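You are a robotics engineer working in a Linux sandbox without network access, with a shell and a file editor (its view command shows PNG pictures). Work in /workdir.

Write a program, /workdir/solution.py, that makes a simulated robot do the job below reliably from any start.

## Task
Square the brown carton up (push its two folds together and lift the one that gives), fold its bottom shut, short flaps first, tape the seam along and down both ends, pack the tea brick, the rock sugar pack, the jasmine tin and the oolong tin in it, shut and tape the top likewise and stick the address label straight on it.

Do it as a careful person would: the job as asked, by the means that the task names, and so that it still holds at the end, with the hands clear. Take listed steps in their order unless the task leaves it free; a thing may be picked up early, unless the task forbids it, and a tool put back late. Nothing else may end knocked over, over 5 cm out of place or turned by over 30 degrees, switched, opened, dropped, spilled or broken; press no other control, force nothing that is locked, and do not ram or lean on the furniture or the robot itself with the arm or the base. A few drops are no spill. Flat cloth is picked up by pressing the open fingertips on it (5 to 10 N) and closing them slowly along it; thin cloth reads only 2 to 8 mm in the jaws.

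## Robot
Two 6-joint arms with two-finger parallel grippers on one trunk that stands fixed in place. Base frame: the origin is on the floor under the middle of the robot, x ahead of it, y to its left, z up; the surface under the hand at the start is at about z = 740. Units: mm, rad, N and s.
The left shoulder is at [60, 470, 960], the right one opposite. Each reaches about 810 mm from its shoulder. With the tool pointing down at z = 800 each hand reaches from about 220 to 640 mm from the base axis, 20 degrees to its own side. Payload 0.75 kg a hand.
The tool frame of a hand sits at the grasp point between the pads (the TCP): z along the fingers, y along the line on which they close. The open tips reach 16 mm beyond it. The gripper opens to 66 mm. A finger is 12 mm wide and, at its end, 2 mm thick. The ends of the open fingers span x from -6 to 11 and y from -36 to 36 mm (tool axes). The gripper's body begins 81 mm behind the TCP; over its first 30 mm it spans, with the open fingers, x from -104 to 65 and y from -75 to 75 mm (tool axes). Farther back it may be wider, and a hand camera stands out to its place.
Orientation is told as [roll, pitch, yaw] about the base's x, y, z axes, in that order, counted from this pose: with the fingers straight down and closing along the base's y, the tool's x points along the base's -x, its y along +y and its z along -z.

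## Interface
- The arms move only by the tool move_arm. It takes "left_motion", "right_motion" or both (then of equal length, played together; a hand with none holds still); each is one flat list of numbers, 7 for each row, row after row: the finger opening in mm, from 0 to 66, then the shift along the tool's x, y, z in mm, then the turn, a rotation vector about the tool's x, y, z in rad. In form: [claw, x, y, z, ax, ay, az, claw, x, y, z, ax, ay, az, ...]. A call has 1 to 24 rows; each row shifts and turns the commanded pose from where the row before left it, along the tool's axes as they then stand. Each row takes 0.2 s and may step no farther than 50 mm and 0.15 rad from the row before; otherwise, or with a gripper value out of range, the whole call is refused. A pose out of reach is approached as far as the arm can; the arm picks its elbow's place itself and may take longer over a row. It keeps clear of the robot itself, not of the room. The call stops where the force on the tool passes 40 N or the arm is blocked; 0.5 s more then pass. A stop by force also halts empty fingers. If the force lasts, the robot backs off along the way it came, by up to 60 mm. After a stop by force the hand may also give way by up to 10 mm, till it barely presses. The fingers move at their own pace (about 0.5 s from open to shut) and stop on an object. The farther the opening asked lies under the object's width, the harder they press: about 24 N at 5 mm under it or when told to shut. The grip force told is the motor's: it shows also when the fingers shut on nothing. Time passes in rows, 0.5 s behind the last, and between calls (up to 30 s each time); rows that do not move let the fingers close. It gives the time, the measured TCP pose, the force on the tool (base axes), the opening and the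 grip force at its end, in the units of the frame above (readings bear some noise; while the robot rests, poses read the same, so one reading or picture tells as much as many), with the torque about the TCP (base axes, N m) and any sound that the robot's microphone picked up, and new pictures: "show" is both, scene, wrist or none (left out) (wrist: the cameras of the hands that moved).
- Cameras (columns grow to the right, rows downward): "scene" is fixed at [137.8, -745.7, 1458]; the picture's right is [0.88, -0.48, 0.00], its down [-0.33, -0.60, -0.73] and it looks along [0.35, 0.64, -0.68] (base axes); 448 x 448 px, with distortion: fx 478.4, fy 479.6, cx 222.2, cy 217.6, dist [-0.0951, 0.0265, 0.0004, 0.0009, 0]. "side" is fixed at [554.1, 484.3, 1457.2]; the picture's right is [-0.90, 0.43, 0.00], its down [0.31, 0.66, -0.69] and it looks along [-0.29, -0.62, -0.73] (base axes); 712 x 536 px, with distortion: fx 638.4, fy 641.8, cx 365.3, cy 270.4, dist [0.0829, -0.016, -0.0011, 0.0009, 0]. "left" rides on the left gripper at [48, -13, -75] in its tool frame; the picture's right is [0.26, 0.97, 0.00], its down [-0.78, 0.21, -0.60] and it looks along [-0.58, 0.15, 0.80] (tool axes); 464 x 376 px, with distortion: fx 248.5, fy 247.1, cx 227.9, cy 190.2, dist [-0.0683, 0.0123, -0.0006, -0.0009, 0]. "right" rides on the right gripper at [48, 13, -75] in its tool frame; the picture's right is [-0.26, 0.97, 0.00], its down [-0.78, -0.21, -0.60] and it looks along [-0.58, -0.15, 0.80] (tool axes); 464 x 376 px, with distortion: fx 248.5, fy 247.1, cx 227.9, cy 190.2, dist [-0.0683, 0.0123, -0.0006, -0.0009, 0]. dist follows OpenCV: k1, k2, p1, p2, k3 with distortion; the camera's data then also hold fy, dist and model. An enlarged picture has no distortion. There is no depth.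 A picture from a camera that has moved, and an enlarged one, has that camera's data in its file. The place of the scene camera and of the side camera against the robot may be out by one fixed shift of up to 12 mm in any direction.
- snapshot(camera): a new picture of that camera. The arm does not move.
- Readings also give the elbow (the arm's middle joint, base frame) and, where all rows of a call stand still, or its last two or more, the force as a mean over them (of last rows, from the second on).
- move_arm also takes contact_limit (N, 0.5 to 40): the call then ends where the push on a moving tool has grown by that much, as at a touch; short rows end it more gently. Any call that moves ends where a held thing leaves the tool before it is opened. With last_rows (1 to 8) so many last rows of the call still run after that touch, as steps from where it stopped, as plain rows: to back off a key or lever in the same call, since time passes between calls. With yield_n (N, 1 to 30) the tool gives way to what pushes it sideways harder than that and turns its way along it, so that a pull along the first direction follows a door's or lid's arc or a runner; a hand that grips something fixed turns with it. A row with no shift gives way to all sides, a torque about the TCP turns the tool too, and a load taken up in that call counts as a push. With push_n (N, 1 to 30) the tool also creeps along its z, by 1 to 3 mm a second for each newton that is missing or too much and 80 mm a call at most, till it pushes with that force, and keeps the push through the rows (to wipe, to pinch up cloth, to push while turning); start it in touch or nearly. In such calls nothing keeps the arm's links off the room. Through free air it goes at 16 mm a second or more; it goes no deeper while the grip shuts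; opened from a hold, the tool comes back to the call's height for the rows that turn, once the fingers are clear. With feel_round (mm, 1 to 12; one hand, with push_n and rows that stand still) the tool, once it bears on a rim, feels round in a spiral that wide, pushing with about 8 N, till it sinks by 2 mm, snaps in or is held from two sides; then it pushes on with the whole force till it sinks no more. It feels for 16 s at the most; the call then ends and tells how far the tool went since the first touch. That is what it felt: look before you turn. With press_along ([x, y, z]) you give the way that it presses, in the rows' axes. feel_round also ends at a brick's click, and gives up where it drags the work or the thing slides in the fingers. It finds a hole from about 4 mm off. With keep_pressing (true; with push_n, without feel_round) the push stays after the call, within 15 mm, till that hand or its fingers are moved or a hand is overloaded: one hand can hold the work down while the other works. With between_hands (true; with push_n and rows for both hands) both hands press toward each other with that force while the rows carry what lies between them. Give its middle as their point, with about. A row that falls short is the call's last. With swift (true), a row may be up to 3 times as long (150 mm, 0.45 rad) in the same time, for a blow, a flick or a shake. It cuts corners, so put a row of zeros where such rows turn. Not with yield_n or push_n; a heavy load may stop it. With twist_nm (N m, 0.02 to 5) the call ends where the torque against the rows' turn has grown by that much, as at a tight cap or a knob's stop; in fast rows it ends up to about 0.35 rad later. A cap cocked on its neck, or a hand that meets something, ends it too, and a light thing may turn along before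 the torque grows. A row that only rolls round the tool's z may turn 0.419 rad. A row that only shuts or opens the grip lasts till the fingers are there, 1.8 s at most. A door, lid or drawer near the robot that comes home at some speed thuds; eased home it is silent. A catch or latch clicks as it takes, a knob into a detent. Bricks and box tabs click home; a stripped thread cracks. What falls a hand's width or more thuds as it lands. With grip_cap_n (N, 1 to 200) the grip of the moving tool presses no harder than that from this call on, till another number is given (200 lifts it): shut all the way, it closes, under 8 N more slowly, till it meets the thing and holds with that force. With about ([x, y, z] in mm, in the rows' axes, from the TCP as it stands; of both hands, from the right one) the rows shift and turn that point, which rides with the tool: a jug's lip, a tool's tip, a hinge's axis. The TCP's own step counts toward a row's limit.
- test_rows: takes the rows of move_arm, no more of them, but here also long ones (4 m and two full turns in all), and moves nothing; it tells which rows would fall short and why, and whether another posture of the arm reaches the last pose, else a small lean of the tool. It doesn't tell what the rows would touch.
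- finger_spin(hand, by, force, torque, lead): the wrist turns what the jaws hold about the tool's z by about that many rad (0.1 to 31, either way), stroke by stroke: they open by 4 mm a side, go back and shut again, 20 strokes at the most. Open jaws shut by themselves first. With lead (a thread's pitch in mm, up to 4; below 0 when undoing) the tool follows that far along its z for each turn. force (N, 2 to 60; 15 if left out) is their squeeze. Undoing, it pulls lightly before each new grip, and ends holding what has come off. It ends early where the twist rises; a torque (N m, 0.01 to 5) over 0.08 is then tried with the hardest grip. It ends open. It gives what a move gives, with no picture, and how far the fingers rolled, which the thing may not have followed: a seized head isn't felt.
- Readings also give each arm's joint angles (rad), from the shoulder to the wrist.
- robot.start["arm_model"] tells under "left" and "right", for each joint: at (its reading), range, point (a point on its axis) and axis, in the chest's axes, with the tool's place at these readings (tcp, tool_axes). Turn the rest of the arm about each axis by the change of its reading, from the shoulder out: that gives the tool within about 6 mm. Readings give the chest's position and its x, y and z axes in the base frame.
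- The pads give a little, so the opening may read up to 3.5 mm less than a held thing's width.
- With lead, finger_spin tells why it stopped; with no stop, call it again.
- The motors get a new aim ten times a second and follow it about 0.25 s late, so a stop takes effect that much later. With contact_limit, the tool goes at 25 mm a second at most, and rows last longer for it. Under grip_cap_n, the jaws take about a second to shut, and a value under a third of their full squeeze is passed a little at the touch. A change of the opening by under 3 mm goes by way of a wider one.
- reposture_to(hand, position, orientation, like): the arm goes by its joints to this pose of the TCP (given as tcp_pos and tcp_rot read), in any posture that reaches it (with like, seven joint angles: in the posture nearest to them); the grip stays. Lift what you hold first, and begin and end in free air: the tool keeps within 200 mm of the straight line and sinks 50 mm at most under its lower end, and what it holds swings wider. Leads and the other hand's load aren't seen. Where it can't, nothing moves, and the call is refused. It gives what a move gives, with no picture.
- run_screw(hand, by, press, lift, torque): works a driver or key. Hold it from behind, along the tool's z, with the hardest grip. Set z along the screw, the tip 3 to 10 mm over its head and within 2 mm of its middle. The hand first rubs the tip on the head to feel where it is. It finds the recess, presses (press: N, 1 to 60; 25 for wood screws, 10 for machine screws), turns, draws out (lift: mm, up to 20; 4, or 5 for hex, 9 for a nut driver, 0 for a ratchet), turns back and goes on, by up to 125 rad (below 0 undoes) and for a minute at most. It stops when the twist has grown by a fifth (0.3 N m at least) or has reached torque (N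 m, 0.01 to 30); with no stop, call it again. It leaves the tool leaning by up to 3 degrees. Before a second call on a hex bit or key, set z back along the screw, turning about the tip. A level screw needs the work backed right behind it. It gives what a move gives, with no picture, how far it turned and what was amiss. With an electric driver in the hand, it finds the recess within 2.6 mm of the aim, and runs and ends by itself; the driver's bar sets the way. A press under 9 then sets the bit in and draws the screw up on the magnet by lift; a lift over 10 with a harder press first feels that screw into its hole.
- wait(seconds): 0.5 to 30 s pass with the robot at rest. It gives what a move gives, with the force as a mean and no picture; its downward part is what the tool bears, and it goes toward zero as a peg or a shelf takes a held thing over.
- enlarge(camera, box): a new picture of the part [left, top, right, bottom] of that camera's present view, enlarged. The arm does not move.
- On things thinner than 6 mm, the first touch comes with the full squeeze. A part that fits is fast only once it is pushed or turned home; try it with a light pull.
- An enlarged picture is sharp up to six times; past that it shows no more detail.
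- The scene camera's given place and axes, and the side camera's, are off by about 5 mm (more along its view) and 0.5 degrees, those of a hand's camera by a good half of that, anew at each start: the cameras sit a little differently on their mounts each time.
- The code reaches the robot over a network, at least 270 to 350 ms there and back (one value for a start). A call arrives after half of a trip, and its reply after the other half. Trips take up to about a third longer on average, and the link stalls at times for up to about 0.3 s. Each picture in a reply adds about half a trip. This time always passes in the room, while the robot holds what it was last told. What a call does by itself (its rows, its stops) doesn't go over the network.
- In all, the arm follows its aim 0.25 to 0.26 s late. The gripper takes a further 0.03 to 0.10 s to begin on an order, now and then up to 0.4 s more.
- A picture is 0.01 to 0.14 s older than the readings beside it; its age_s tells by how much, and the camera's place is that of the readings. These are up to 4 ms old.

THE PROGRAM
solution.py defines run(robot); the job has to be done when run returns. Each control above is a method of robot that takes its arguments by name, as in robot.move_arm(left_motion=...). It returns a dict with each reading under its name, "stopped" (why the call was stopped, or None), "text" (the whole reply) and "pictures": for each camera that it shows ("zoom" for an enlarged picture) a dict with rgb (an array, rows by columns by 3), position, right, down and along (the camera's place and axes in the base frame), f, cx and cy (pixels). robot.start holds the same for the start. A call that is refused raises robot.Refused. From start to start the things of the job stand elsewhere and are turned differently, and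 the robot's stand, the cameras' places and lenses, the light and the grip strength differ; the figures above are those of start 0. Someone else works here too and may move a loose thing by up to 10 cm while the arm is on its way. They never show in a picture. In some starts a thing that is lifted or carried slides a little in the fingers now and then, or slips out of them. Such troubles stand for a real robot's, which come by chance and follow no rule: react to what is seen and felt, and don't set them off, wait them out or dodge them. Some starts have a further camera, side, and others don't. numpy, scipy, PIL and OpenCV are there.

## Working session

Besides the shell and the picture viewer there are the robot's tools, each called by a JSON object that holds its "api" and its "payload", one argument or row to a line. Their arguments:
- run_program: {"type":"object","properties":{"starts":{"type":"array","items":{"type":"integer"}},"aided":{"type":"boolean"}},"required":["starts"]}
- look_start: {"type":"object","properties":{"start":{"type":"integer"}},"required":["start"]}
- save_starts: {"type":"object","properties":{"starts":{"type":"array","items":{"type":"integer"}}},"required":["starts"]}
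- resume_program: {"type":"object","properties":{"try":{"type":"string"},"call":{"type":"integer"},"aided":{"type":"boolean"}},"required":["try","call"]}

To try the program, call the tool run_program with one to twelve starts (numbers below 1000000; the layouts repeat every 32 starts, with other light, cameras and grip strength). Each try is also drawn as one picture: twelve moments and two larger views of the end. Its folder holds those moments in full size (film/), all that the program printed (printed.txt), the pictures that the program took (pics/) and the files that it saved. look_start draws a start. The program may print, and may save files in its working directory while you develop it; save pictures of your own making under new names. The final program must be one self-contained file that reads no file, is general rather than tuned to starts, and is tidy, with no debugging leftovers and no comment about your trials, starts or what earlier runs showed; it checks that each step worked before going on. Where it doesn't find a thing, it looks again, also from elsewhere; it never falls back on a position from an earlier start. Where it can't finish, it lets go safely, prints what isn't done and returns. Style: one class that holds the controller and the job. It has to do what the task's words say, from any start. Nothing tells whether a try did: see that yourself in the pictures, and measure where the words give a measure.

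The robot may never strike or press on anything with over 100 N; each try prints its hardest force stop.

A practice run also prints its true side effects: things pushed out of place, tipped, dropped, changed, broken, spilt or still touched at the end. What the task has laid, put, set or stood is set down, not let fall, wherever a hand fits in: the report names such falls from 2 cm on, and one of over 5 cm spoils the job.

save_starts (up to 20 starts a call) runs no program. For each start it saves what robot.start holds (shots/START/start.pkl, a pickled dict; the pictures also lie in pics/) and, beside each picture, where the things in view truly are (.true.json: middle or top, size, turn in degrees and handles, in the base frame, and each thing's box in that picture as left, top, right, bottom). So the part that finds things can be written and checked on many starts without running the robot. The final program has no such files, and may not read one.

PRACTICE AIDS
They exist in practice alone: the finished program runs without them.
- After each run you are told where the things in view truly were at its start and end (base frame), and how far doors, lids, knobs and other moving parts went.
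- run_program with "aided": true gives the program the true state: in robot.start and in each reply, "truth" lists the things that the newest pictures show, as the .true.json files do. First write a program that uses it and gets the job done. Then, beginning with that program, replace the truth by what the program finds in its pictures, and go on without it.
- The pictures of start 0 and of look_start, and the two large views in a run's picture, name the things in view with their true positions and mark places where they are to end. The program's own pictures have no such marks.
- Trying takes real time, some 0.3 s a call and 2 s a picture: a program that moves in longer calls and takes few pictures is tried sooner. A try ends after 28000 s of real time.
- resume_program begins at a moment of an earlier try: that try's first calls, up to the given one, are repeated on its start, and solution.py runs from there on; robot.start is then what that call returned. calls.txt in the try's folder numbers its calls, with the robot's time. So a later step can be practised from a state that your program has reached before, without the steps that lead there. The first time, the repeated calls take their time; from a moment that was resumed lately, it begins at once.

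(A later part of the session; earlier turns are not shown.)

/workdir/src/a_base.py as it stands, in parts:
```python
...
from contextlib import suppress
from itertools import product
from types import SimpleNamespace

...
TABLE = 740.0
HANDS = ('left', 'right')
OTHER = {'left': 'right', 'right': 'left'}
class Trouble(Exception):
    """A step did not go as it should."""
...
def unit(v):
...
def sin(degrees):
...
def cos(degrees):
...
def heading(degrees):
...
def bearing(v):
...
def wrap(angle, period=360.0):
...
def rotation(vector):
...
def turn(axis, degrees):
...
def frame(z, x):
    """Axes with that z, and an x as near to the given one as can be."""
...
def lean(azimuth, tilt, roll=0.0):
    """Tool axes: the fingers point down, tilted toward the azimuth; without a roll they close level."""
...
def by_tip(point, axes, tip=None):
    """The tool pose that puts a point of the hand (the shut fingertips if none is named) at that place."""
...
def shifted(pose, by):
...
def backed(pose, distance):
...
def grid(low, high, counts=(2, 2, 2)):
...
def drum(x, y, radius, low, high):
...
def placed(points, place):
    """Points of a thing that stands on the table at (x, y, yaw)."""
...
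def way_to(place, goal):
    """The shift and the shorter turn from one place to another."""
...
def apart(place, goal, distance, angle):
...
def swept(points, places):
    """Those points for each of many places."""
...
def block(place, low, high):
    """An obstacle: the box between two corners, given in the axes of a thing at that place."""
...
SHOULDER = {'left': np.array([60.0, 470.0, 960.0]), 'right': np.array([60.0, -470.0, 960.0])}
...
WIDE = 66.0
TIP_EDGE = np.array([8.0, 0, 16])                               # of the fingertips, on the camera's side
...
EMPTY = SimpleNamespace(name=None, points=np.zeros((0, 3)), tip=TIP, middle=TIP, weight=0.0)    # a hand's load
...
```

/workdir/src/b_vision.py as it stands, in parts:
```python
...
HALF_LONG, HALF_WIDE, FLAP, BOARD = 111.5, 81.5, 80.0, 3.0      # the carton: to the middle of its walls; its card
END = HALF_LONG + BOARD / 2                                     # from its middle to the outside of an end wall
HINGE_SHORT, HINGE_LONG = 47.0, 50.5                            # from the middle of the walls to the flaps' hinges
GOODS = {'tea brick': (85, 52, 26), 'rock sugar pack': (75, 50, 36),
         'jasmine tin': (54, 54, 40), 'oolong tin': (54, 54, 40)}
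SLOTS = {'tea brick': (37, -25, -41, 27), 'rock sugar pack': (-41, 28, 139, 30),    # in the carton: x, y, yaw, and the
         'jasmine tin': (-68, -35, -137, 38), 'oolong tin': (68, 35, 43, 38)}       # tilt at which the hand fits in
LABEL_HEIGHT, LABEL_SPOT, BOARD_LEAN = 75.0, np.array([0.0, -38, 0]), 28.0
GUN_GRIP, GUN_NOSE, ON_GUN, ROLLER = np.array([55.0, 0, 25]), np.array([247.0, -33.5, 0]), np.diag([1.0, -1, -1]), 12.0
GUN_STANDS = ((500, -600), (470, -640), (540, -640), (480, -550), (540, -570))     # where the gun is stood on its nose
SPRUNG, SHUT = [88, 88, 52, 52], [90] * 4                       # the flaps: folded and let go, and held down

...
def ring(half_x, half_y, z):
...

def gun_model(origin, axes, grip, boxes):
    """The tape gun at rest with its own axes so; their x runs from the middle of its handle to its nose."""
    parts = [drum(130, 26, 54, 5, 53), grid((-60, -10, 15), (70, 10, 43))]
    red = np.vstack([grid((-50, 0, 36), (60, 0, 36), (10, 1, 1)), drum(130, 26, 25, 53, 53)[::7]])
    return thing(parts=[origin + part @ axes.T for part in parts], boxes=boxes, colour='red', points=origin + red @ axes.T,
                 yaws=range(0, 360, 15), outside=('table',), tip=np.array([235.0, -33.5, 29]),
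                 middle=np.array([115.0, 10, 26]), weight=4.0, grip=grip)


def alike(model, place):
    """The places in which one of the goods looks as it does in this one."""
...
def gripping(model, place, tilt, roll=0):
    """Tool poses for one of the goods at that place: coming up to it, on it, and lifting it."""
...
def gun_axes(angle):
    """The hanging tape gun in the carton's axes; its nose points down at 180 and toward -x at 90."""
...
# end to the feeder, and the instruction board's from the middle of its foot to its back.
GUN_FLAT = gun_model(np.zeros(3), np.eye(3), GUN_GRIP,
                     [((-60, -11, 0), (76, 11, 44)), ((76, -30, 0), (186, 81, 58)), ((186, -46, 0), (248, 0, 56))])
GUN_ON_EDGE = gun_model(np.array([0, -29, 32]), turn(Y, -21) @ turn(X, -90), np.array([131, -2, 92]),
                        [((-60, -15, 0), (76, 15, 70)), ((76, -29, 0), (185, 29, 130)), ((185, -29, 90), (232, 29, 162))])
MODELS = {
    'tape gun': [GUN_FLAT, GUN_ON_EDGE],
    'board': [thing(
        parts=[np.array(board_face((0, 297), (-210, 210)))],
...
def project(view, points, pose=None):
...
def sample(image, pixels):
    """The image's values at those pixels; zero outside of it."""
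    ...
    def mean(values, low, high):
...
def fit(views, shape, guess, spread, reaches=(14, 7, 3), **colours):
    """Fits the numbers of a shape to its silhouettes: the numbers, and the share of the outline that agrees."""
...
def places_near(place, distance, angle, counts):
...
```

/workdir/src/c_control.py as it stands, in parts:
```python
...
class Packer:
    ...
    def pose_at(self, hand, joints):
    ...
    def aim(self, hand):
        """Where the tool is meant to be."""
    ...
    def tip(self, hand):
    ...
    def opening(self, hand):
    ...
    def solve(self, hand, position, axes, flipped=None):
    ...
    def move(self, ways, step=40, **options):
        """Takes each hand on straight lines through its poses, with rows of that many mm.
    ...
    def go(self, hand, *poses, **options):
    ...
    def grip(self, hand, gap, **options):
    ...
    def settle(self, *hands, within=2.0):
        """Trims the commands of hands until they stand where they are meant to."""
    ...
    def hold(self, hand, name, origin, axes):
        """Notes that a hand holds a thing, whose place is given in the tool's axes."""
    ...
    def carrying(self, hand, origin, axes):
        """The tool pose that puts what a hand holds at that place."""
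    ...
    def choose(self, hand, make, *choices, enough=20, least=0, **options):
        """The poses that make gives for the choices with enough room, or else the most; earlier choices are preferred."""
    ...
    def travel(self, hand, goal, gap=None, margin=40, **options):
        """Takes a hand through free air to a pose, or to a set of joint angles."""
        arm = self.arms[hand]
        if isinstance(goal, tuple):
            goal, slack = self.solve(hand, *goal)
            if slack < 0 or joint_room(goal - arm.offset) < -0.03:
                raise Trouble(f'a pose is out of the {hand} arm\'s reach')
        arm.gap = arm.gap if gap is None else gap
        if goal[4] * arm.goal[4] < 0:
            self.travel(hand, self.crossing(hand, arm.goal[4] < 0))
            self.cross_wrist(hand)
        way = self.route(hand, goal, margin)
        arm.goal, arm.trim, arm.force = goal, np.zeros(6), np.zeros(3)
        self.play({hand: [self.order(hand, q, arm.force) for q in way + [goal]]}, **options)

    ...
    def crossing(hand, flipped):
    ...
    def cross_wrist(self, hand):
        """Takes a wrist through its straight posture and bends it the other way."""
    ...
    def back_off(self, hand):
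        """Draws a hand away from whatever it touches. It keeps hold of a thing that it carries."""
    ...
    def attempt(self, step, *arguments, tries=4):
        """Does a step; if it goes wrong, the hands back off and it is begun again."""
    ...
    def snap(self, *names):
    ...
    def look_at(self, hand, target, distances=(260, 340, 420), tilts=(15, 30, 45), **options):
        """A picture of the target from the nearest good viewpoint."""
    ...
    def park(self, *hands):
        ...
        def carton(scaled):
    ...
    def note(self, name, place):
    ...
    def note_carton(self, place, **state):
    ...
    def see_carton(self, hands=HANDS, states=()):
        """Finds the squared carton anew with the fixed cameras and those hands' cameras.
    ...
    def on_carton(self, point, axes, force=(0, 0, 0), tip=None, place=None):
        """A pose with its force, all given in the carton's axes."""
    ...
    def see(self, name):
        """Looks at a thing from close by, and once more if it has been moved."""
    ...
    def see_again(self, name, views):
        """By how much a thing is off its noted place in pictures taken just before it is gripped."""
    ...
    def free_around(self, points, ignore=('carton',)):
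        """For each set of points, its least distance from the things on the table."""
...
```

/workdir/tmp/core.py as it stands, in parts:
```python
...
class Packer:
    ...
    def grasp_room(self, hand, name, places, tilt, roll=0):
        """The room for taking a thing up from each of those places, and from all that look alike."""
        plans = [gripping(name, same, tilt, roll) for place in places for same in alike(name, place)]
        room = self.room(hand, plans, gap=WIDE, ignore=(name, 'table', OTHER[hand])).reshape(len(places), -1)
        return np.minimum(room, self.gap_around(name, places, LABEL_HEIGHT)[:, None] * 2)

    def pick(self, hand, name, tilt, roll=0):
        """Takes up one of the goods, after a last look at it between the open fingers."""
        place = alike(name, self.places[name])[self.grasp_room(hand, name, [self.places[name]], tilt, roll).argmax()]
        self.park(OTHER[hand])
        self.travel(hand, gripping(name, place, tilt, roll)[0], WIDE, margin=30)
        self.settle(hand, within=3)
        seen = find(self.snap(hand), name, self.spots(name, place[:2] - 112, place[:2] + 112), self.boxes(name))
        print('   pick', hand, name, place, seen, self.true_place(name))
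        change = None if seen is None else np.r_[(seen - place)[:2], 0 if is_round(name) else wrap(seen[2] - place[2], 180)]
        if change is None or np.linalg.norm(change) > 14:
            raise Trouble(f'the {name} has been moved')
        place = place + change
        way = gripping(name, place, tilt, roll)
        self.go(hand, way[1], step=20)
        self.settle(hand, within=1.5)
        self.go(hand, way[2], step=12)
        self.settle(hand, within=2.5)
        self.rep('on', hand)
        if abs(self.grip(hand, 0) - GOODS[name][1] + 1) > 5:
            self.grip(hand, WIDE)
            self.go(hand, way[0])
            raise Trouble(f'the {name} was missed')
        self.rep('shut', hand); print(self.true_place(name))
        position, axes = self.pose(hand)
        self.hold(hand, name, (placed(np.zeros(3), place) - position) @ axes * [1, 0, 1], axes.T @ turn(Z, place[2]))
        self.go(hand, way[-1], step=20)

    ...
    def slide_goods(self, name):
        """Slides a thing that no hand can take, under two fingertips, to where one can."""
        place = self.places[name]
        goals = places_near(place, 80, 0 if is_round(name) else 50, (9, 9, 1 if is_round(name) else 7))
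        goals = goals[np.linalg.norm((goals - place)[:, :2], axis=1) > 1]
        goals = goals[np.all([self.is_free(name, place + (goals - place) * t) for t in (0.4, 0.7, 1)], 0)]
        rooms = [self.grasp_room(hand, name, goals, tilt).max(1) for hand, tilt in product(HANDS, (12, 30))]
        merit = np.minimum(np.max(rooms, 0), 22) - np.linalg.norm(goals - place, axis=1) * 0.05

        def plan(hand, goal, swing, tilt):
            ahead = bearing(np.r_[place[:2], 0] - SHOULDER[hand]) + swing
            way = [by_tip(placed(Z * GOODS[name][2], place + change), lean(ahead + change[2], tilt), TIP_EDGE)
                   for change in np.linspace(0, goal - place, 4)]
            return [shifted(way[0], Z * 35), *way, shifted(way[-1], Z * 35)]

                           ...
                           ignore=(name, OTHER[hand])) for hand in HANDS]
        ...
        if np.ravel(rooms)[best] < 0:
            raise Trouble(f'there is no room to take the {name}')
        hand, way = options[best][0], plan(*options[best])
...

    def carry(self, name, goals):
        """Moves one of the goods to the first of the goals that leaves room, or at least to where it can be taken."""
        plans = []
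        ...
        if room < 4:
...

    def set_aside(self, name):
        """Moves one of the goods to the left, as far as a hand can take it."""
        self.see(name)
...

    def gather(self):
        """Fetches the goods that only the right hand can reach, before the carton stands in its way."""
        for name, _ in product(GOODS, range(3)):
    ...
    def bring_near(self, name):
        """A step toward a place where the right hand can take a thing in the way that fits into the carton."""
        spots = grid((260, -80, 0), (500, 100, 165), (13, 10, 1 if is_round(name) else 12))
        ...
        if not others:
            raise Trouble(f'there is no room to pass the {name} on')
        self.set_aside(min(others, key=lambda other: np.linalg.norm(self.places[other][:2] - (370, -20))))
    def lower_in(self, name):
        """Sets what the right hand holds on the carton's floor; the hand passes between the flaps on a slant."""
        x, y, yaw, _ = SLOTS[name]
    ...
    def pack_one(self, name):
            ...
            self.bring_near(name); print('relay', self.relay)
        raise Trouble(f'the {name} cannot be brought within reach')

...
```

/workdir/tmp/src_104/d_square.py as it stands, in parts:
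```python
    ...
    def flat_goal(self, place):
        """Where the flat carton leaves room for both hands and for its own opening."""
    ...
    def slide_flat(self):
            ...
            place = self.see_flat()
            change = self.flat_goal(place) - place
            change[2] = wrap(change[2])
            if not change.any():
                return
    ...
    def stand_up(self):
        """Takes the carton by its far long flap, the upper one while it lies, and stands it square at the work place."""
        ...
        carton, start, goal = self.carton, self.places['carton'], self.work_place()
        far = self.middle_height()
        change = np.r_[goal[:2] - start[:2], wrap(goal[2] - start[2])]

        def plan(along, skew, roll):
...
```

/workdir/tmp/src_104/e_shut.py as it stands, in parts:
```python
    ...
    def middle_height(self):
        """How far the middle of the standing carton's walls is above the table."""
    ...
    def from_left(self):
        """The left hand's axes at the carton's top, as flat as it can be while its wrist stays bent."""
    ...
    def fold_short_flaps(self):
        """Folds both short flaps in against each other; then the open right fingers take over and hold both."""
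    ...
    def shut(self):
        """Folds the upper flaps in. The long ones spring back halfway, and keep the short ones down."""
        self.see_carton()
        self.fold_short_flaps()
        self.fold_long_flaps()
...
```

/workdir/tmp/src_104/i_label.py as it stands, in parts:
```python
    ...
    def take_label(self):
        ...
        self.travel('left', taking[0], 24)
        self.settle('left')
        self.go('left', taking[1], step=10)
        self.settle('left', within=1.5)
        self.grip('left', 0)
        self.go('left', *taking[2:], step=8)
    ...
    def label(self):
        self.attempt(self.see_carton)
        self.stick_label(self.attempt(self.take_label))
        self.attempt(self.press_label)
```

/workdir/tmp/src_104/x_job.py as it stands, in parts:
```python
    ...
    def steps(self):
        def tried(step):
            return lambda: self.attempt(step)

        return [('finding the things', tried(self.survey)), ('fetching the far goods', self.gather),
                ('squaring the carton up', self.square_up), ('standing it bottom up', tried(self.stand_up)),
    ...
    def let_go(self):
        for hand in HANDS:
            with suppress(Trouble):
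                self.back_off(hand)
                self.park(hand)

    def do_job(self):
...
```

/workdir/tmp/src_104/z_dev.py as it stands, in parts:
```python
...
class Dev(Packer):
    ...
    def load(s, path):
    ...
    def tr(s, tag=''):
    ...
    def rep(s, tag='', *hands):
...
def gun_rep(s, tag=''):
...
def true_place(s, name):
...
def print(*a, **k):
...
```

```bash
cd /workdir; cat > src/f_tape.py <<'EOF'

    # ------------------------------------------------------------------------------------------------- the tape gun

    @staticmethod
    def gun_way(place, skew, stand):
        """Places of the gun that stand it up on its nose and lift it, as the fingers can only hold it hanging.

        It begins turned by the skew about the spot where it is gripped.
        """
        yaw, stand = place[2] + skew, np.array([*stand, TABLE])
        nose = placed(GUN_GRIP, place) + turn(Z, yaw) @ (GUN_NOSE - GUN_GRIP)
        ahead = bearing(stand - SHOULDER['right'])
        stops = [(nose + (stand - nose) * t, yaw + wrap(ahead + 30 - yaw) * t, 42 * t) for t in np.linspace(0, 1, 6)]
        stops += [(stand, ahead + 30 + 105 * t, 42 + 46 * sin(90 * t)) for t in np.linspace(0, 1, 8)[1:]]
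        stops.append((stand + Z * 130, ahead + 135, 88))
        return [by_tip(point, turn(Z, yaw) @ turn(Y, pitch), GUN_NOSE) for point, yaw, pitch in stops]

    def see_gun_in_hand(self):
        """Measures how the gun sits in the fingers, by its red handle and the rim of its hub."""
        if self.opening('right') < 12:
            raise Trouble('the tape gun is not in the hand')
        view, (position, axes) = self.snap('right')[0], self.pose('right')
        hub = drum(130, 26, 37, 52, 53)
        parts = [grid((-55, -10, 14), (71.5, 10, 42)), hub[hub[:, 0] < 120]]

        def seat(values):
            own = rotation(np.radians([0, *values[2:]])) @ ON_GUN
            return by_tip(np.array([values[0], 0, values[1]]), own, GUN_GRIP)

        def shape(values):
            origin, own = seat(values)
            return [position + (origin + part @ own.T) @ axes.T for part in parts]

        guesses = (0, 0, 0), (0, 12, 0), (14, 0, 0), (12, 10, 0), (28, 0, 0), (0, 0, -14), (0, 0, 14)
        fits = [fit([view], shape, (*guess, 0), (10, 8, 10, 4), (9, 4, 2, 1.2), inside='pink', outside=('not pink',))
                for guess in guesses]
        values, agreeing = max(fits, key=lambda result: result[1])
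        print(self.robot.calls, 'seat', values, round(agreeing, 2), self.opening('right'), self.reading['right_grasp_force'])  # DEV
        if agreeing > 0.6:
            self.hold('right', 'tape gun', *seat(values))

    def grip_gun(self, above, pose):
        """Comes down on the gun, after a last look at it, and shuts the fingers."""
        model, place = self.models['tape gun'], self.places['tape gun']
        self.travel('right', self.solve('right', *above, False)[0], model.gap, margin=30)
        self.settle('right')
        seen = place + self.see_again('tape gun', self.snap('right', *self.fixed))
        above, pose = (shifted(own, placed(model.grip, seen) - placed(model.grip, place)) for own in (above, pose))
        self.go('right', backed(pose, 42), step=20)
        self.settle('right')
        self.go('right', pose, step=14)
        self.settle('right')
        if abs(self.grip('right', 0) - model.width) > 6:
            self.grip('right', model.gap)
            self.go('right', above)
            raise Trouble('the tape gun was missed')

    def move_fallen_gun(self):
        """Draws the gun toward its place, barely off the table. If it has landed on edge, it is laid over flat."""
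        model, place = self.models['tape gun'], self.places['tape gun']
        goals = [self.homes['tape gun']]
        if model.on_edge:
            goals = [np.r_[placed(heading(111) * 61, goal)[:2], goal[2] + 21] for goal in [*goals, *GUN_CLEARINGS]]

        def plan(share, goal, over, tilt, roll):
            begin, end, twist = placed(model.grip, place), placed(model.grip, goal), wrap(goal[2] - place[2])
            way = [(begin + (end - begin) * share * t + Z * 8 * (0 < t < 1),
                    lean(place[2] + twist * share * t * t, tilt, roll)) for t in (0, 0.01, 0.2, 0.4, 0.6, 0.8, 0.99, 1)]
            hinge, (point, axes) = placed(Y * -29, goal), way[-1]
            for angle in np.linspace(0, over * (share == 1), 4)[1:]:
                tipped = turn(heading(goal[2]), angle)
                way.append((hinge + tipped @ (point - hinge), tipped @ axes))
            return [backed(way[0], 70), *way, backed(way[-1], 70)]

        way = self.choose('right', plan, (1, 0.6, 0.3), goals, (64, 52, 40) if model.on_edge else [0], (12, 26), (180, 0),
                          enough=6, least=-4, flipped=False, gap=model.gap, ignore=('tape gun',))
        print('   fetch', place, model.on_edge, self.left_room[:2])  # DEV
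        self.grip_gun(*way[:2])
        self.go('right', *((*pose, Z * 2) for pose in way[2:-5]), (*way[-5], Z * 0), *way[-4:-1], step=14)
        self.grip('right', model.gap)
        self.go('right', way[-1], step=10)
        self.note('tape gun', np.r_[(way[-2][0] - heading(goals[0][2]) * model.grip[0])[:2], goals[0][2]])

    def fetch_gun(self):
        """Sees to it that the gun lies flat in its place, and tells where."""
        for _ in range(6):
            place = self.see('tape gun')
            if not self.models['tape gun'].on_edge and not apart(place, self.homes['tape gun'], 35, 25):
                self.fallen.discard('tape gun')
                return place
            self.fallen.add('tape gun')
            self.move_fallen_gun()
        raise Trouble('the tape gun cannot be brought back')

    def take_gun(self):
        """Picks up the tape gun and lets it hang from the level right hand."""
        place, right = self.fetch_gun(), self.arms['right']

        def plan(skew, stand):
            way = [(origin + axes @ GUN_GRIP, axes @ ON_GUN) for origin, axes in self.gun_way(place, skew, stand)]
            return [shifted(way[0], Z * 70)] + way

        way = self.choose('right', plan, range(0, 28, 3), GUN_STANDS, enough=8, least=-4, flipped=False,
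                          gap=GUN_FLAT.gap, ignore=('tape gun', 'table'))
        self.grip_gun(*way[:2])
        self.hold('right', 'tape gun', *by_tip(np.zeros(3), ON_GUN, GUN_GRIP))
        self.see_gun_in_hand()
        right.load.weight /= 2
        self.go('right', *way[2:-1], step=18)
        right.load.weight *= 2
        self.go('right', way[-1], self.pose_at('right', self.crossing('right', False)), step=25)
        self.cross_wrist('right')

    def hang_gun(self):
        """Brings the hanging gun from wherever it is to beside the carton's near end, above the flaps."""
        self.see_gun_in_hand()
        here, ready = self.aim('right'), self.rolling((-180, 70, 192, 0))
        way = [(np.maximum(here[0], (-np.inf, -np.inf, ready[0][2])), here[1]), ready[:2]]
        self.go('right', *((point, frame(heading(bearing(axes[:, 2])) + Z * 0.08, axes[:, 0]), Z * 0)
                           for point, axes in way), step=25)

    def lay_gun_down(self):
        """Lays the gun down in its place, by the way that it was picked up."""
        place, right = self.homes['tape gun'], self.arms['right']

        def plan(skew, stand):
            way = [self.carrying('right', *stop) for stop in self.gun_way(place, skew, stand)]
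            return way[::-1] + [backed(way[0], 75)]

        if right.goal[4] < 0:
            self.hang_gun()
            self.go('right', self.pose_at('right', self.crossing('right', True)), step=25)
            self.cross_wrist('right')
        self.see_gun_in_hand()
        way = self.choose('right', plan, range(0, 25, 3), GUN_STANDS, enough=8, least=-8, ignore=('table',))
        if self.aim('right')[0][2] > way[2][0][2]:
            self.go('right', way[0], shifted(way[1], Z * 15), step=25)
            self.settle('right', within=3)
        first = np.argmin([np.linalg.norm(pose[0] - self.aim('right')[0]) for pose in way[:-1]])
        right.load.weight = GUN_FLAT.weight / 2
        self.go('right', *way[first:-1], step=18)
        right.load = EMPTY
        self.go('right', way[-2])
        self.grip('right', GUN_FLAT.gap)
        self.go('right', way[-1], step=20)
        self.note('tape gun', place)
        self.fallen.add('tape gun')

    def put_gun_back(self):
        if self.arms['right'].load.name:
            self.lay_gun_down()
        self.fetch_gun()

    # ------------------------------------------------------------------------------------------------------- taping

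    def top_height(self):
        return self.middle_height() + HINGE_LONG + BOARD

    def press_flaps(self):
        """Holds both long flaps down with the open left fingers."""
        poses = [self.on_carton((70, 0, self.top_height() + up), self.from_left(), force)
                 for up, force in ((80, Z * 0), (45, Z * 0), (20, Z * -5), (0, Z * -13), (0, (-3, 0, -16)))]
        self.travel('left', poses[0][:2], 52)
        self.settle('left', within=3)
        self.go('left', *poses[1:], step=9)
        self.note_carton(self.places['carton'], flaps=SHUT)

    def press_far_flap(self):
        """Takes the left hand off the seam, to hold the carton down beside the gun's way."""
        def plan(along, swing, tilt):
            return [self.on_carton((along, -60, self.top_height() + up), lean(180 - swing, tilt, -90), Z * -down)
                    for up, down in ((35, 0), (0, 17))]

        here = self.aim('left')
        self.go('left', (*shifted(here, Z * 12), Z * 0), backed(shifted(here, Z * 30), 60), step=15)
        way = self.choose('left', plan, (55, 70, 85, 97), (40, 33, 26), (60, 52, 68), gap=0, ignore=('carton', 'right'))
        print('   far flap', self.left_room[:2])  # DEV
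        self.travel('left', way[0][:2], 0, margin=20)
        self.settle('left', within=3)
        self.go('left', way[1], step=9)

    def rolling(self, stop, force=(0, 0, 0)):
        """The pose that has the gun at a stop and exerts that force with its roller.

        A stop tells how far the roller is along the seam and above the top, the gun's angle, and how far it dips.
        """
        (along, up, angle, dip), load = stop, self.arms['right'].load
        return self.on_carton((along, self.lane, self.top_height() + up), turn(X, dip) @ gun_axes(angle) @ load.axes.T,
                              force, load.tip)

    def roller(self):
        """Where the roller is, in the carton's axes from the middle of its top."""
        place = self.places['carton']
        return (self.tip('right') - placed(Z * self.top_height(), place)) @ turn(Z, place[2])

    def roll(self, *poses):
        """Runs the gun through those poses, and tells whether tape was heard to come off the roll."""
        first = len(self.sounds)
        self.go('right', *poses, step=8)
        self.gun_rep(first)  # DEV
        return 'rip' in ' '.join(self.sounds[first:])

    def lanes(self):
        """Tries the gun's lane, then one to either side of it; it stays on the one where the search is left off."""
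        usual = self.lane
        for aside in (0, -10, 10):
            self.lane = usual + aside
            yield
        self.lane = usual

    def meet_wall(self, side, up, angle, dip=0.0):
        """Presses the roller on an end wall, harder each time, until the tape takes. Tells how far along that is."""
        for _ in self.lanes():
            along = END + ROLLER + 14
            self.roll(self.rolling((side * along, up, angle, dip)))
            self.settle('right')
            for push in (4, 5.5, 7.5, 9.5):
                heard = self.roll(self.rolling((side * along, up, angle, dip), X * -side * push))
                along = side * self.roller()[0]
                if heard:
                    return side * along
                if along < END - 4:
                    break
        raise Trouble('the tape does not take on the wall')

    def stick(self, stops, inward, push):
        """Rolls tape on from stop to stop. A piece where none comes off the roll is rolled again, harder or aside."""
        lift = np.array([inward[0], inward[2], 0, 0]) * -12
        for begin, end in zip(stops, stops[1:]):
            if not self.roll(self.rolling(end, inward * push)):
                for _ in self.lanes():
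                    if self.roll(self.rolling(end + lift), self.rolling(begin + lift),
                                 *(self.rolling(stop, inward * (push + 2)) for stop in (begin, end))):
                        break
                else:
                    raise Trouble('the tape does not take')

    def tape_near_end(self):
        """Rolls the tape up the near wall and round its edge, where the roller is lifted over the flaps' ends."""
        at, low = self.rolling, 240 if self.carton.sealed else 252
        self.go('right', at((-END - 67, 30, 205, 0)), at((-END - 52, -40, low, 0)), step=20)
        wall = self.meet_wall(-1, -50, low)
        self.stick(np.array([(wall, -50, low, 0), (wall, -10, 250, 0)]), X, 6.5)
        self.roll(*map(at, [(wall - 2, -8, 245, 0), (wall - 2, 12, 222, 0), (6 - END, ROLLER + 5, 197, 0)]))
        self.roll(at((10 - END, ROLLER, 192, 0), (1, 0, -7)))
        self.roll(at((12 - END, ROLLER + 5, 190, 0)), at((25 - END, ROLLER + 4, 187, 0)))
        self.roll(at((26 - END, ROLLER, 186, 0), Z * -7))

    def tape_far_end(self):
        """Rolls the tape round the far edge and down the wall, and draws the gun away, which cuts the tape."""
        at, wall = self.rolling, END + ROLLER

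        def plan(angle, dip):
            return [at((wall, -14, angle, dip / 4)), at((wall, -50, angle, dip)), at((wall + 18, -50, angle, dip))]

        options = list(product((86, 92, 98, 104), (0, 6, 12, 18)))
        room = self.room('right', [plan(*option) for option in options], ignore=('carton', 'left'))
        angle, dip = options[(np.minimum(room, 12) - np.dot(options, (0.15, 0.1))).argmax()]
        print('   far wall', angle, dip, room.max())  # DEV
        self.roll(at((wall + 3, 9, 150, 0), Z * -3), at((wall + 12, 0, 115, 0)))
        wall = self.meet_wall(1, -14, angle, dip / 4)
        self.stick(np.array([(wall, -14, angle, dip / 4), (wall, -38, angle, dip * 0.7)]), -X, 6.5)
        whole = 'snap' not in ' '.join(self.sounds)
        self.roll(at((wall, -52, angle, dip), X * -6.5))
        self.roll(at((wall + 14, -48, angle + 4, dip)))
        self.go('right', *map(at, [(END + 50, -44, 112, dip / 2), (END + 90, -20, 135, 0), (END + 100, 60, 150, 0)]), step=12)
        return whole

    def lay_tape(self):
        """Runs the gun up one end, along the seam and down the other end. Tells whether the tape stayed whole."""
        stops = np.linspace((26 - END, ROLLER, 186, 0), (END + 2, ROLLER, 168, 0), 7)
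        self.sounds = []
        self.tape_near_end()
        self.stick(stops[:3], -Z, 7)
        self.press_far_flap()
        self.stick(stops[2:], -Z, 7)
        whole = self.tape_far_end()
        self.go('left', (*shifted(self.aim('left'), Z * 20), Z * 0), step=10)
        self.go('right', self.rolling((END + 60, 90, 175, 0)), step=25)
        return whole

    def bare_spots(self):
        """How many spots along the seam and down its two ends show no tape."""
        self.see_carton(states=[SPRUNG])
        place, top = self.places['carton'], self.top_height()
        views = self.snap(*self.cameras)
        for hand, side in (('right', -1), ('left', 1)):
            views.append(self.look_at(hand, placed((side * END, 0, top - 15), place), (220, 290, 360), (40, 50, 60),
                                      azimuths=place[2] + 90 + side * 90 + np.arange(-45, 46, 15), margin=35))
            self.park(hand)
        spots = [((side * END, 0, top - down), X * side) for side in (-1, 1) for down in (10, 30)]
        spots += [((along, 0, top), Z) for along in range(-100, 101, 20)]
        points, normals = (np.array(values) for values in zip(*spots))
        taped = np.zeros(len(spots), bool)
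        for view in views:
            across = placed(points[:, None] + Y * np.array([-10, 10, -45, 45])[:, None], place)
            warmth = sample(view.warmth, project(view, across))
            lane, beside = warmth[:, :2].mean(1), warmth[:, 2:].mean(1)
            sight_line = (view.pose[0] - across[:, 0]) @ turn(Z, place[2])
            facing = (sight_line * normals).sum(1) > 0.25 * np.linalg.norm(sight_line, axis=1)
            taped |= facing & (lane > 1.08) & (lane > beside + 0.22)
        print('   taped', taped.astype(int))  # DEV
        return (~taped).sum()

    def amiss_for_taping(self):
        """Whether the gun has turned in the fingers, or the carton has left its place."""
        return self.arms['right'].load.axes[0, 0] < cos(14) or self.astray(1.3)

    def tape_once(self):
        """One strip from end to end. Tells whether it went on in one piece."""
        right = self.arms['right']
        self.park('left')
        if right.load.name:
            self.see_gun_in_hand()
            self.see_carton(('left',), [SPRUNG])
            if right.goal[4] > 0 or self.amiss_for_taping():
                self.lay_gun_down()
        if not right.load.name:
            self.line_up()
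            self.take_gun()
        self.hang_gun()
        self.see_carton(('left',), [SPRUNG])
        if self.amiss_for_taping():
            raise Trouble('the tape gun or the carton has shifted')
        self.press_flaps()
        return self.lay_tape()

    def tape(self):
        """Tapes the seam, and again where the sound or a look tells that tape is missing."""
        for _ in range(3):
            if not self.attempt(self.tape_once, tries=7):
                print('Once more, as the tape broke off.')
                self.attempt(self.tape_once, tries=5)
            self.attempt(self.put_gun_back, tries=6)
            if not self.attempt(self.bare_spots):
                return
        raise Trouble('the tape does not hold everywhere')
EOF
cat > src/g_turn.py <<'EOF'

    # ------------------------------------------------------------------------------------- moving the whole carton

    def end_ways(self, stops):
        """Poses for a fingertip of each hand at the carton's end walls.

        A stop tells the carton's place, how far off the wall the tip is, where on it (y and z), and its push.
        """
        def way(hand, side, swings, tilts):
            def plan(swing, tilt):
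                return [self.on_carton((side * (HALF_LONG + off), y, z), lean(90 + side * 90 + swing, tilt),
                                       X * -side * push, place=place) for place, off, y, z, push in stops]

            return self.choose(hand, plan, swings, tilts, gap=0, ignore=('carton', OTHER[hand]))

        return {'left': way('left', 1, (-10, -20, 0, -30, 10, 22, 34), (60, 66, 54, 72, 48)),
                'right': way('right', -1, (-25, -32, -39, -18, -48, 0), (64, 70, 58, 52))}

    def follow(self, ways):
        """Brings both hands to the start of their ways, and takes them along these together."""
        for hand, way in ways.items():
            self.travel(hand, way[0][:2], 0, margin=30)
        self.settle(*HANDS, within=3)
        for k in range(1, len(ways['left'])):
            self.move({hand: way[k:k + 1] for hand, way in ways.items()}, step=10)
            self.rep(str(k)); self.tr()  # DEV

    def astray(self, slack=1.0):
        return apart(self.places['carton'], self.homes['carton'], 25 * slack, 9 * slack)

    def slide_carton(self):
        """Slides the standing carton to its work place between two fingertips."""
        start, goal, z = self.places['carton'], self.homes['carton'], self.middle_height() + 10
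        stops = [(start, 45, 0, z, 0), (start, 2, 0, z, 0)]
        stops += [(start + way_to(start, goal) * t, 2, 0, z, 7) for t in (0, 0.5, 1)]
        self.follow(self.end_ways(stops + [(goal, 2, 0, z, 0), (goal, 45, 0, z, 0)]))
        self.note_carton(goal)

    def line_up(self, slack=1.0):
        """Looks at the standing carton, and takes it back to its work place if it has strayed from there."""
        self.see_carton(states=[SPRUNG])
        for _ in range(3):
            if not self.astray(slack):
                return
            if self.carton.sealed or min(self.carton.flaps) > 30:
                self.slide_carton()
            else:
                self.stand_up()
            self.see_carton()

    def tip_over(self):
        """Lifts the carton between two fingertips, off its middle, so that it swings round onto its far wall."""
        self.line_up(2)
        place, near, below = self.places['carton'], 56.0, 25.0
        start, rest = self.middle_height() - below, HALF_WIDE + near
        stops = [(45, near, start, 0), (2, near, start, 0), (2, near, start, 8), (2, near, 200, 8), (2, 45, 168, 8),
                 (2, below, rest, 8), (2, below, rest, 0), (45, below, rest, 0)]
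        self.obstacles['sweep'] = [block(place, (-92, -170, 0), (92, 190, 340))]
        try:
            ways = self.end_ways([(place, *stop) for stop in stops])
        finally:
            del self.obstacles['sweep']
        self.follow(ways)
        self.note_carton(place, lying=True, sealed=True, flaps=[0] * 4)
EOF
python3 - <<'EOF'
def sub(path, old, new, count=1):
    s = open(path).read()
    assert s.count(old) >= 1, (path, old[:60])
    open(path, 'w').write(s.replace(old, new) if count == 0 else s.replace(old, new, count))
b = 'src/b_vision.py'
sub(b, "def gun_model(origin, axes, grip, boxes):", "def gun_model(origin, axes, boxes, **grasp):")
sub(b, "weight=4.0, grip=grip)", "weight=4.0, **grasp)")
sub(b, '''GUN_FLAT = gun_model(np.zeros(3), np.eye(3), GUN_GRIP,
                     [((-60, -11, 0), (76, 11, 44)), ((76, -30, 0), (186, 81, 58)), ((186, -46, 0), (248, 0, 56))])
GUN_ON_EDGE = gun_model(np.array([0, -29, 32]), turn(Y, -21) @ turn(X, -90), np.array([131, -2, 92]),
                        [((-60, -15, 0), (76, 15, 70)), ((76, -29, 0), (185, 29, 130)), ((185, -29, 90), (232, 29, 162))])
''', '''GUN_FLAT = gun_model(np.zeros(3), np.eye(3),
                     [((-60, -11, 0), (76, 11, 44)), ((76, -30, 0), (186, 81, 58)), ((186, -46, 0), (248, 0, 56))],
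                     on_edge=False, grip=GUN_GRIP, width=21, gap=44)
GUN_ON_EDGE = gun_model(np.array([0, -29, 32]), turn(Y, -21) @ turn(X, -90),
                        [((-60, -15, 0), (76, 15, 70)), ((76, -29, 0), (185, 29, 130)), ((185, -29, 90), (232, 29, 162))],
                        on_edge=True, grip=np.array([131, -2, 92]), width=53, gap=WIDE)
''')
sub(b, "SPRUNG, SHUT =", "GUN_CLEARINGS = np.array([(360, -500, -35), (370, -470, -60), (350, -560, -15)])    # where it may be laid over\nSPRUNG, SHUT =")
c = 'src/c_control.py'
sub(c, "arm.gap = arm.gap if gap is None else gap\n        if goal[4]", "arm.gap = arm.gap if gap is None or arm.load.name else gap\n        if goal[4]")
d = 'src/d_square.py'
sub(d, '''        far = self.middle_height()
        change = np.r_[goal[:2] - start[:2], wrap(goal[2] - start[2])]
''', '''        far, change, self.homes['carton'] = self.middle_height(), way_to(start, goal), goal
''')
sub(d, '''            change = self.flat_goal(place) - place
            change[2] = wrap(change[2])
''', '''            change = way_to(place, self.flat_goal(place))
            print(self.robot.calls, 'flat', place, 'true', self.true_flat() - place, 'change', change, share)  # DEV
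''')
sub('src/e_shut.py', '''        self.see_carton()
        self.fold_short_flaps()''', '''        self.line_up()
        self.fold_short_flaps()''')
EOF
```

```text
(no output)
```

```bash
cd /workdir; python3 - <<'EOF'
def sub(path, old, new, count=1):
    s = open(path).read()
    assert s.count(old) >= 1, (path, old[:60])
    open(path, 'w').write(s.replace(old, new) if count == 0 else s.replace(old, new, count))
f = 'src/f_tape.py'
sub(f, "            return [backed(way[0], 70), *way, backed(way[-1], 70)]\n", "            return [backed(way[0], 70), *way, backed(way[-1], 70), shifted(backed(way[-1], 70), Z * 70)]\n")
sub(f, '''        self.go('right', *((*pose, Z * 2) for pose in way[2:-5]), (*way[-5], Z * 0), *way[-4:-1], step=14)
        self.grip('right', model.gap)
        self.go('right', way[-1], step=10)
        self.note('tape gun', np.r_[(way[-2][0] - heading(goals[0][2]) * model.grip[0])[:2], goals[0][2]])
''', '''        self.go('right', *((*pose, Z * 2) for pose in way[2:8]), (*way[8], Z * 0), *way[9:-2], step=14)
        self.grip('right', model.gap)
        self.go('right', *way[-2:], step=12)
        yaw = place[2] + bearing(way[8][1][:, 1]) - bearing(way[1][1][:, 1])
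        self.note('tape gun', np.r_[(way[8][0] - turn(Z, yaw) @ model.grip)[:2], yaw])
''')
sub(f, '''        self.roll(at((26 - END, ROLLER, 186, 0), Z * -7))
''', '')
sub(f, '''            if not self.roll(self.rolling(end, inward * push)):
''', '''            if not self.roll(*(self.rolling(stop, inward * push) for stop in (begin, end))):
''')
sub(f, "(wall, -38, angle, dip * 0.7)]", "(wall, -43, angle, dip * 0.8)]")
EOF
cat > src/h_pack.py <<'EOF'

    # ------------------------------------------------------------------------------------------------------ packing

    def gap_around(self, name, places, height):
        """How far one of the goods in each of those places is from the other things, at that height."""
        model = self.models[name]
        rim = model.parts[0] if model.round else ring(model.length / 2, model.width / 2, 0)
        return self.free_around(swept(rim * (1, 1, 0) + Z * height, np.array(places)), (name,))

    def is_free(self, name, places):
        return (places[:, 0] > self.edge + 45) & (self.gap_around(name, places, 10) > 8)

    def grasp_room(self, hand, name, places, tilt, roll=0):
        """The room for taking a thing up from each of those places, and from all that look alike."""
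        model = self.models[name]
        plans = [gripping(model, same, tilt, roll) for place in places for same in alike(model, place)]
        room = self.room(hand, plans, gap=WIDE, ignore=(name, 'table', OTHER[hand])).reshape(len(places), -1)
        return np.minimum(room, self.gap_around(name, places, LABEL_HEIGHT)[:, None] * 2)

    def pick(self, hand, name, tilt, roll=0):
        """Takes up one of the goods, after a last look at it between the open fingers."""
        model, place = self.models[name], self.places[name]
        self.note(name, alike(model, place)[self.grasp_room(hand, name, [place], tilt, roll).argmax()])
        self.park(OTHER[hand])
        self.travel(hand, gripping(model, self.places[name], tilt, roll)[0], WIDE, margin=30)
        self.settle(hand, within=3)
        place = self.places[name] + self.see_again(name, self.snap(hand))
        way = gripping(model, place, tilt, roll)
        self.go(hand, way[1], step=20)
        self.settle(hand, within=1.5)
        self.go(hand, way[2], step=12)
        self.settle(hand, within=2.5)
        if abs(self.grip(hand, 0) - model.width + 1) > 5:
            self.grip(hand, WIDE)
            self.go(hand, way[0])
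            self.fallen.add(name)
            raise Trouble(f'the {name} was missed')
        self.rep('shut', hand); print(self.true_place(name))  # DEV
        position, axes = self.pose(hand)
        self.note(name, place)
        self.hold(hand, name, (placed(np.zeros(3), place) - position) @ axes * [1, 0, 1], axes.T @ turn(Z, place[2]))
        self.go(hand, way[-1], step=20)

    def lower(self, hand, pose):
        """Lowers one of the goods to that pose, or till it rests on something, and lets go of it."""
        arm, width = self.arms[hand], self.models[self.arms[hand].load.name].width
        for up in (32, 22, 12, 0):
            self.go(hand, shifted(pose, Z * up), step=8)
            if self.pose(hand)[0][2] > self.aim(hand)[0][2] + 6:
                break
            if up == 12:
                self.settle(hand)
        if self.opening(hand) < width - 8:
            raise Trouble(f'the {arm.load.name} is not in the hand')
        arm.load = EMPTY
        self.go(hand, (*self.aim(hand), -Z * 2), step=5)
        self.rep('down', hand)  # DEV
        self.grip(hand, min(width + 9, WIDE))

    def set_down(self, hand, place):
        """Sets the goods that a hand holds on the table."""
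        name, pose = self.arms[hand].load.name, self.carrying(hand, placed(np.zeros(3), place), turn(Z, place[2]))
        self.travel(hand, shifted(pose, Z * 65), margin=30)
        self.lower(hand, pose)
        self.arms[hand].gap = WIDE
        self.go(hand, (*backed(pose, 20), Z * 0), backed(pose, 70), step=20)
        self.note(name, place)

    def free_hands(self):
        """Puts back whatever a hand still holds."""
        for hand, arm in self.arms.items():
            if arm.load.name == 'tape gun':
                self.lay_gun_down()
            elif arm.load.name:
                self.set_down(hand, self.places[arm.load.name])

    def slide_goods(self, name):
        """Slides a thing that no hand can take, under two fingertips, to where one can."""
        model, place = self.models[name], self.places[name]
        goals = places_near(place, 80, 0 if model.round else 50, (9, 9, 1 if model.round else 7))
        goals = goals[np.linalg.norm((goals - place)[:, :2], axis=1) > 1]
        goals = goals[np.all([self.is_free(name, place + (goals - place) * t) for t in (0.4, 0.7, 1)], 0)]
        rooms = [self.grasp_room(hand, name, goals, tilt).max(1) for hand, tilt in product(HANDS, (12, 30))]
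        merit = np.minimum(np.max(rooms, 0), 22) - np.linalg.norm(goals - place, axis=1) * 0.05

        def plan(hand, goal, swing, tilt):
            ahead = bearing(np.r_[place[:2], 0] - SHOULDER[hand]) + swing
            way = [by_tip(placed(Z * model.height, place + change), lean(ahead + change[2], tilt), TIP_EDGE)
                   for change in np.linspace(0, goal - place, 4)]
            return [shifted(way[0], Z * 35), *way, shifted(way[-1], Z * 35)]

        options = list(product(HANDS, goals[np.argsort(-merit)[:25]], (0, 20, -20, 40, -40), (30, 42, 54)))
        rooms = [self.room(hand, [plan(*option) for option in options if option[0] == hand], gap=26,
                           ignore=(name, OTHER[hand])) for hand in HANDS]
        best = (np.minimum(rooms, 14) - np.linspace(0, 8, len(options) // 2)).argmax()
        if np.ravel(rooms)[best] < 0:
            raise Trouble(f'there is no room to take the {name}')
        hand, way = options[best][0], plan(*options[best])
        print('   slide', name, np.ravel(rooms)[best], options[best])  # DEV
        self.park(OTHER[hand])
        self.travel(hand, way[0], 26, margin=30)
        self.settle(hand)
        self.go(hand, (*way[1], -Z * 5), (*way[2], unit(way[2][0] - way[1][0]) * 2 - Z * 5), *way[3:5], step=9)
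        self.go(hand, (*way[5], Z * 0), step=15)
        self.note(name, options[best][1])

    def carry(self, name, goals):
        """Moves one of the goods to the first of the goals that leaves room, or at least to where it can be taken."""
        plans = []
        for hand, tilt, roll in product(HANDS, (20, 32, 8, 44), (0, 180)):
            taking = min(self.grasp_room(hand, name, [self.places[name]], tilt, roll).max(), 16) - len(plans) * 0.5
            if taking > max([4] + [plan[0] for plan in plans]):
                room = np.minimum(self.grasp_room(hand, name, goals, tilt, roll), taking)
                k, way = np.unravel_index(room.argmax(), room.shape)
                plans.append((room.max(), hand, tilt, roll, alike(self.models[name], goals[k])[way]))
        room, hand, tilt, roll, goal = max(plans, key=lambda plan: plan[0], default=[0] * 5)
        if room < 4:
            return self.slide_goods(name)
        print('   carry', name, room, hand, tilt, roll, goal)  # DEV
        self.pick(hand, name, tilt, roll)
        self.set_down(hand, goal)

    def set_aside(self, name):
        """Moves one of the goods to the left, as far as a hand can take it."""
        self.free_hands()
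        self.see(name)
        spots = grid((300, -60, -90), (540, 270, 60), (9, 12, 1 if self.models[name].round else 6))
        reach = np.linalg.norm(spots[:, :2] - SHOULDER['left'][:2], axis=1)
        self.carry(name, spots[reach.argsort()][(self.is_free(name, spots) & (reach < 660))[reach.argsort()]])

    def gather(self):
        """Fetches the goods that only the right hand can reach, before the carton stands in its way."""
        for name, _ in product(GOODS, range(3)):
            if np.linalg.norm(self.places[name][:2] - SHOULDER['left'][:2]) > 690:
                self.attempt(self.set_aside, name)

    def bring_near(self, name):
        """A step toward a place where the right hand can take a thing in the way that fits into the carton."""
        spots = grid((260, -80, 0), (500, 100, 165), (13, 10, 1 if self.models[name].round else 12))
        spots = spots[self.is_free(name, spots)]
        room = self.grasp_room('right', name, spots, SLOTS[name][3]).max(1)
        if (room > 14).sum() > 2:
            return self.carry(name, spots[np.argsort(-room)[:min(25, (room > 14).sum())]])
        others = [other for other in GOODS if other in self.obstacles and other != name]
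        if not others:
            raise Trouble(f'there is no room to pass the {name} on')
        self.set_aside(min(others, key=lambda other: np.linalg.norm(self.places[other][:2] - (370, -20))))

    def lower_in(self, name):
        """Sets what the right hand holds on the carton's floor; the hand passes between the flaps on a slant."""
        x, y, yaw, _ = SLOTS[name]

        def above(up):
            point = np.array([x, y, 2 * BOARD + 1 + up]) - heading(yaw) * np.clip((up - 85) / 2, 0, 40)
            place = self.places['carton']
            return self.carrying('right', placed(point, place), turn(Z, place[2] + yaw))

        self.travel('right', above(215), margin=30)
        self.see_carton(('left',))
        if self.astray(1.3):
            raise Trouble('the carton has been moved')
        way = [above(up) for up in (215, 165, 110, 85, 50)]
        for pose in way[1:]:
            self.go('right', pose, step=14)
            self.settle('right')
        self.lower('right', above(0))
        self.tr(); print(self.true_place(name), placed((x, y, 0), self.places['carton']))  # DEV
        self.go('right', (*way[-1], Z * 0), *way[-2::-1], step=14)

    def in_carton(self):
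        """The goods whose colour a look from above finds in the carton."""
        self.park('left')
        view = self.look_at('right', placed(Z * 25, self.places['carton']), (320, 370, 420), (0, 8), margin=35)
        pixels = project(view, placed(grid((-100, -70, 30), (100, 70, 30), (41, 29, 1)), self.places['carton']))
        print('   in carton', {name: int(sample(view.masks[name], pixels).sum()) for name in GOODS})  # DEV
        return [name for name in GOODS if sample(view.masks[name], pixels).sum() > 25]

    def pack_one(self, name):
        self.free_hands()
        self.line_up()
        if name in self.fallen and name in self.in_carton():
            return self.obstacles.pop(name, None)
        for _ in range(6):
            if self.grasp_room('right', name, [self.see(name)], SLOTS[name][3]).max() > 6:
                self.pick('right', name, SLOTS[name][3])
                return self.lower_in(name)
            self.bring_near(name)
        raise Trouble(f'the {name} cannot be brought within reach')

    def pack(self):
        for name in GOODS:
            self.attempt(self.pack_one, name, tries=6)
        self.attempt(self.in_carton)  # DEV
EOF
python3 - <<'EOF'
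def sub(path, old, new, count=1):
    s = open(path).read()
    assert s.count(old) >= 1, (path, old[:60])
    open(path, 'w').write(s.replace(old, new) if count == 0 else s.replace(old, new, count))
i = 'src/i_label.py'
sub(i, '''        self.settle('left')
        self.go('left', taking[1], step=10)
''', '''        self.settle('left')
        self.see_again('label', self.snap('left', *self.fixed))
        self.go('left', taking[1], step=10)
''')
sub(i, "        self.attempt(self.see_carton)\n        self.stick_label", "        self.attempt(self.line_up)\n        self.stick_label")
x = 'src/x_job.py'
sub(x, '''        for hand in HANDS:
            with suppress(Trouble):
                self.back_off(hand)
                self.park(hand)
''', '''        """Takes the hands off the work, puts back what they hold and parks them."""
        for step in [partial(self.back_off, hand) for hand in HANDS] + [self.free_hands, self.park]:
            with suppress(Trouble, self.robot.Refused):
                step()
''')
sub(x, '''        def tried(step):
            return lambda: self.attempt(step)

''', '''        tried = partial(partial, self.attempt)
''')
sub('src/a_base.py', "from itertools import product\n", "from functools import partial\nfrom itertools import product\n")
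EOF
```

```text
(no output)
```

```bash
cd /workdir; for s in 0 1 2 12 14 16 22 31; do echo == $s; grep -A1 " push l\| lift l\| 40 l\| 84 l\| 137 l" runs/102_start$s/log.txt | grep -v "^--" | paste - - | sed 's/ [lr] F\[[^]]*\]//g; s/g0//g; s/array//; s/\. / /g; s/\.\]/]/g; s/  */ /g' | cut -c1-130; done
```

```text
== 0
106 push lag[-1 4 -2] lag[-2 6 -1] 	 (([ 361., -192., 742]), -88.0, 0) LW=2
107 lift lag[0 2 0] lag[-4 8 -2] 	 (([ 360., -194., 742]), -89.0, 0) LW=10
109 40 lag[-0 3 -2] lag[ 0 2 -1] 	 (([ 362., -193., 742]), -88.0, 0) LW=40
111 84 lag[ 4 3 -1] lag[-1 0 -0] 	 (([ 368., -193., 744]), -91.0, 1) LW=85
114 137 lag[-0 3 -2] lag[-1 -3 -0] 	 (([ 364., -198., 742]), -92.0, 0) LW=135
== 1
79 push lag[4 5 1] lag[-3 6 -1] 	 (([ 389., -162., 742]), -89.0, 0) LW=2
80 lift lag[3 3 2] lag[-4 7 -2] 	 (([ 389., -163., 742]), -89.0, 0) LW=10
82 40 lag[4 4 1] lag[-1 1 0] 	 (([ 389., -164., 742]), -89.0, 0) LW=41
84 84 lag[4 5 1] lag[ 0 -0 -0] 	 (([ 395., -162., 745]), -91.0, 2) LW=85
87 137 lag[-2 3 -4] lag[-0 -2 2] 	 (([ 390., -167., 742]), -92.0, 0) LW=135
== 2
61 push lag[2 4 0] lag[-0 4 -2] 	 (([ 400., -165., 742]), -85.0, 0) LW=2
62 lift lag[-0 2 0] lag[-2 5 -3] 	 (([ 398., -167., 742]), -85.0, 0) LW=10
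64 40 lag[ 0 3 -0] lag[ 2 0 -1] 	 (([ 399., -167., 742]), -84.0, 0) LW=41
66 84 lag[ 2 3 -0] lag[ 1 -0 -2] 	 (([ 405., -165., 745]), -86.0, 1) LW=86
69 137 lag[2 1 1] lag[ 1 -3 -2] 	 (([ 404., -168., 742]), -87.0, 0) LW=135
== 12
106 push lag[2 2 2] lag[-3 -1 -2] 	 (([ 405., -111., 742]), -70.0, 0) LW=2
107 lift lag[1 1 3] lag[-3 1 -2] 	 (([ 404., -112., 742]), -70.0, 0) LW=10
109 40 lag[0 1 2] lag[ 0 -5 1] 	 (([ 405., -114., 742]), -70.0, 0) LW=41
111 84 lag[3 3 1] lag[-0 -5 -0] 	 (([ 411., -109., 745]), -73.0, 1) LW=85
114 137 lag[ 1 3 -3] lag[ 4 -8 -4] 	 (([ 410., -110., 742]), -74.0, 0) LW=135
== 14
64 push lag[ 2 2 -0] lag[-1 4 -1] 	 (([ 385., -218., 742]), -90.0, 0) LW=2
65 lift lag[ 3 1 -0] lag[-3 6 -2] 	 (([ 385., -219., 742]), -90.0, 0) LW=10
67 40 lag[ 3 2 -1] lag[-3 -2 -2] 	 (([ 385., -219., 742]), -90.0, 0) LW=39
69 84 lag[ 4 4 -1] lag[ 2 -2 3] 	 (([ 392., -217., 744]), -91.0, 1) LW=85
72 137 lag[-2 -0 -1] lag[ 4 -5 4] 	 (([ 391., -224., 742]), -92.0, 0) LW=135
== 16
102 push lag[1 3 0] lag[-3 4 0] 	 (([ 446., -117., 742]), -77.0, 0) LW=2
103 lift lag[-0 2 1] lag[-5 5 -1] 	 (([ 444., -119., 742]), -77.0, 0) LW=10
105 40 lag[-0 3 0] lag[-1 1 1] 	 (([ 445., -119., 742]), -77.0, 0) LW=41
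107 84 lag[ 1 3 -0] lag[ 1 -4 -2] 	 (([ 451., -117., 744]), -80.0, 1) LW=84
110 137 lag[-2 2 -1] lag[ 3 -8 -1] 	 (([ 450., -124., 742]), -80.0, 0) LW=135
== 22
70 push lag[2 1 0] lag[-2 3 0] 	 (([ 345., -133., 742]), -78.0, 0) LW=2
71 lift lag[ 1 -1 1] lag[-3 4 0] 	 (([ 344., -135., 742]), -78.0, 0) LW=10
73 40 lag[ 0 1 -0] lag[0 0 2] 	 (([ 345., -135., 742]), -78.0, 0) LW=42
75 84 lag[ 4 2 -0] lag[ 1 -2 -0] 	 (([ 352., -133., 744]), -81.0, 1) LW=86
78 137 lag[ 1 -1 1] lag[ 2 -4 0] 	 (([ 347., -137., 742]), -82.0, 0) LW=135
== 31
77 push lag[4 3 2] lag[-1 4 -1] 	 (([ 349., -159., 742]), -95.0, 0) LW=2
78 lift lag[1 1 2] lag[-2 4 -2] 	 (([ 347., -161., 742]), -95.0, 0) LW=10
80 40 lag[2 1 1] lag[ 2 -2 -0] 	 (([ 348., -162., 742]), -94.0, 0) LW=41
82 84 lag[4 2 2] lag[ 2 -2 -1] 	 (([ 355., -160., 744]), -96.0, 1) LW=85
85 137 lag[-0 3 -7] lag[ 2 -4 -2] 	 (([ 352., -162., 742]), -97.0, 0) LW=135
```

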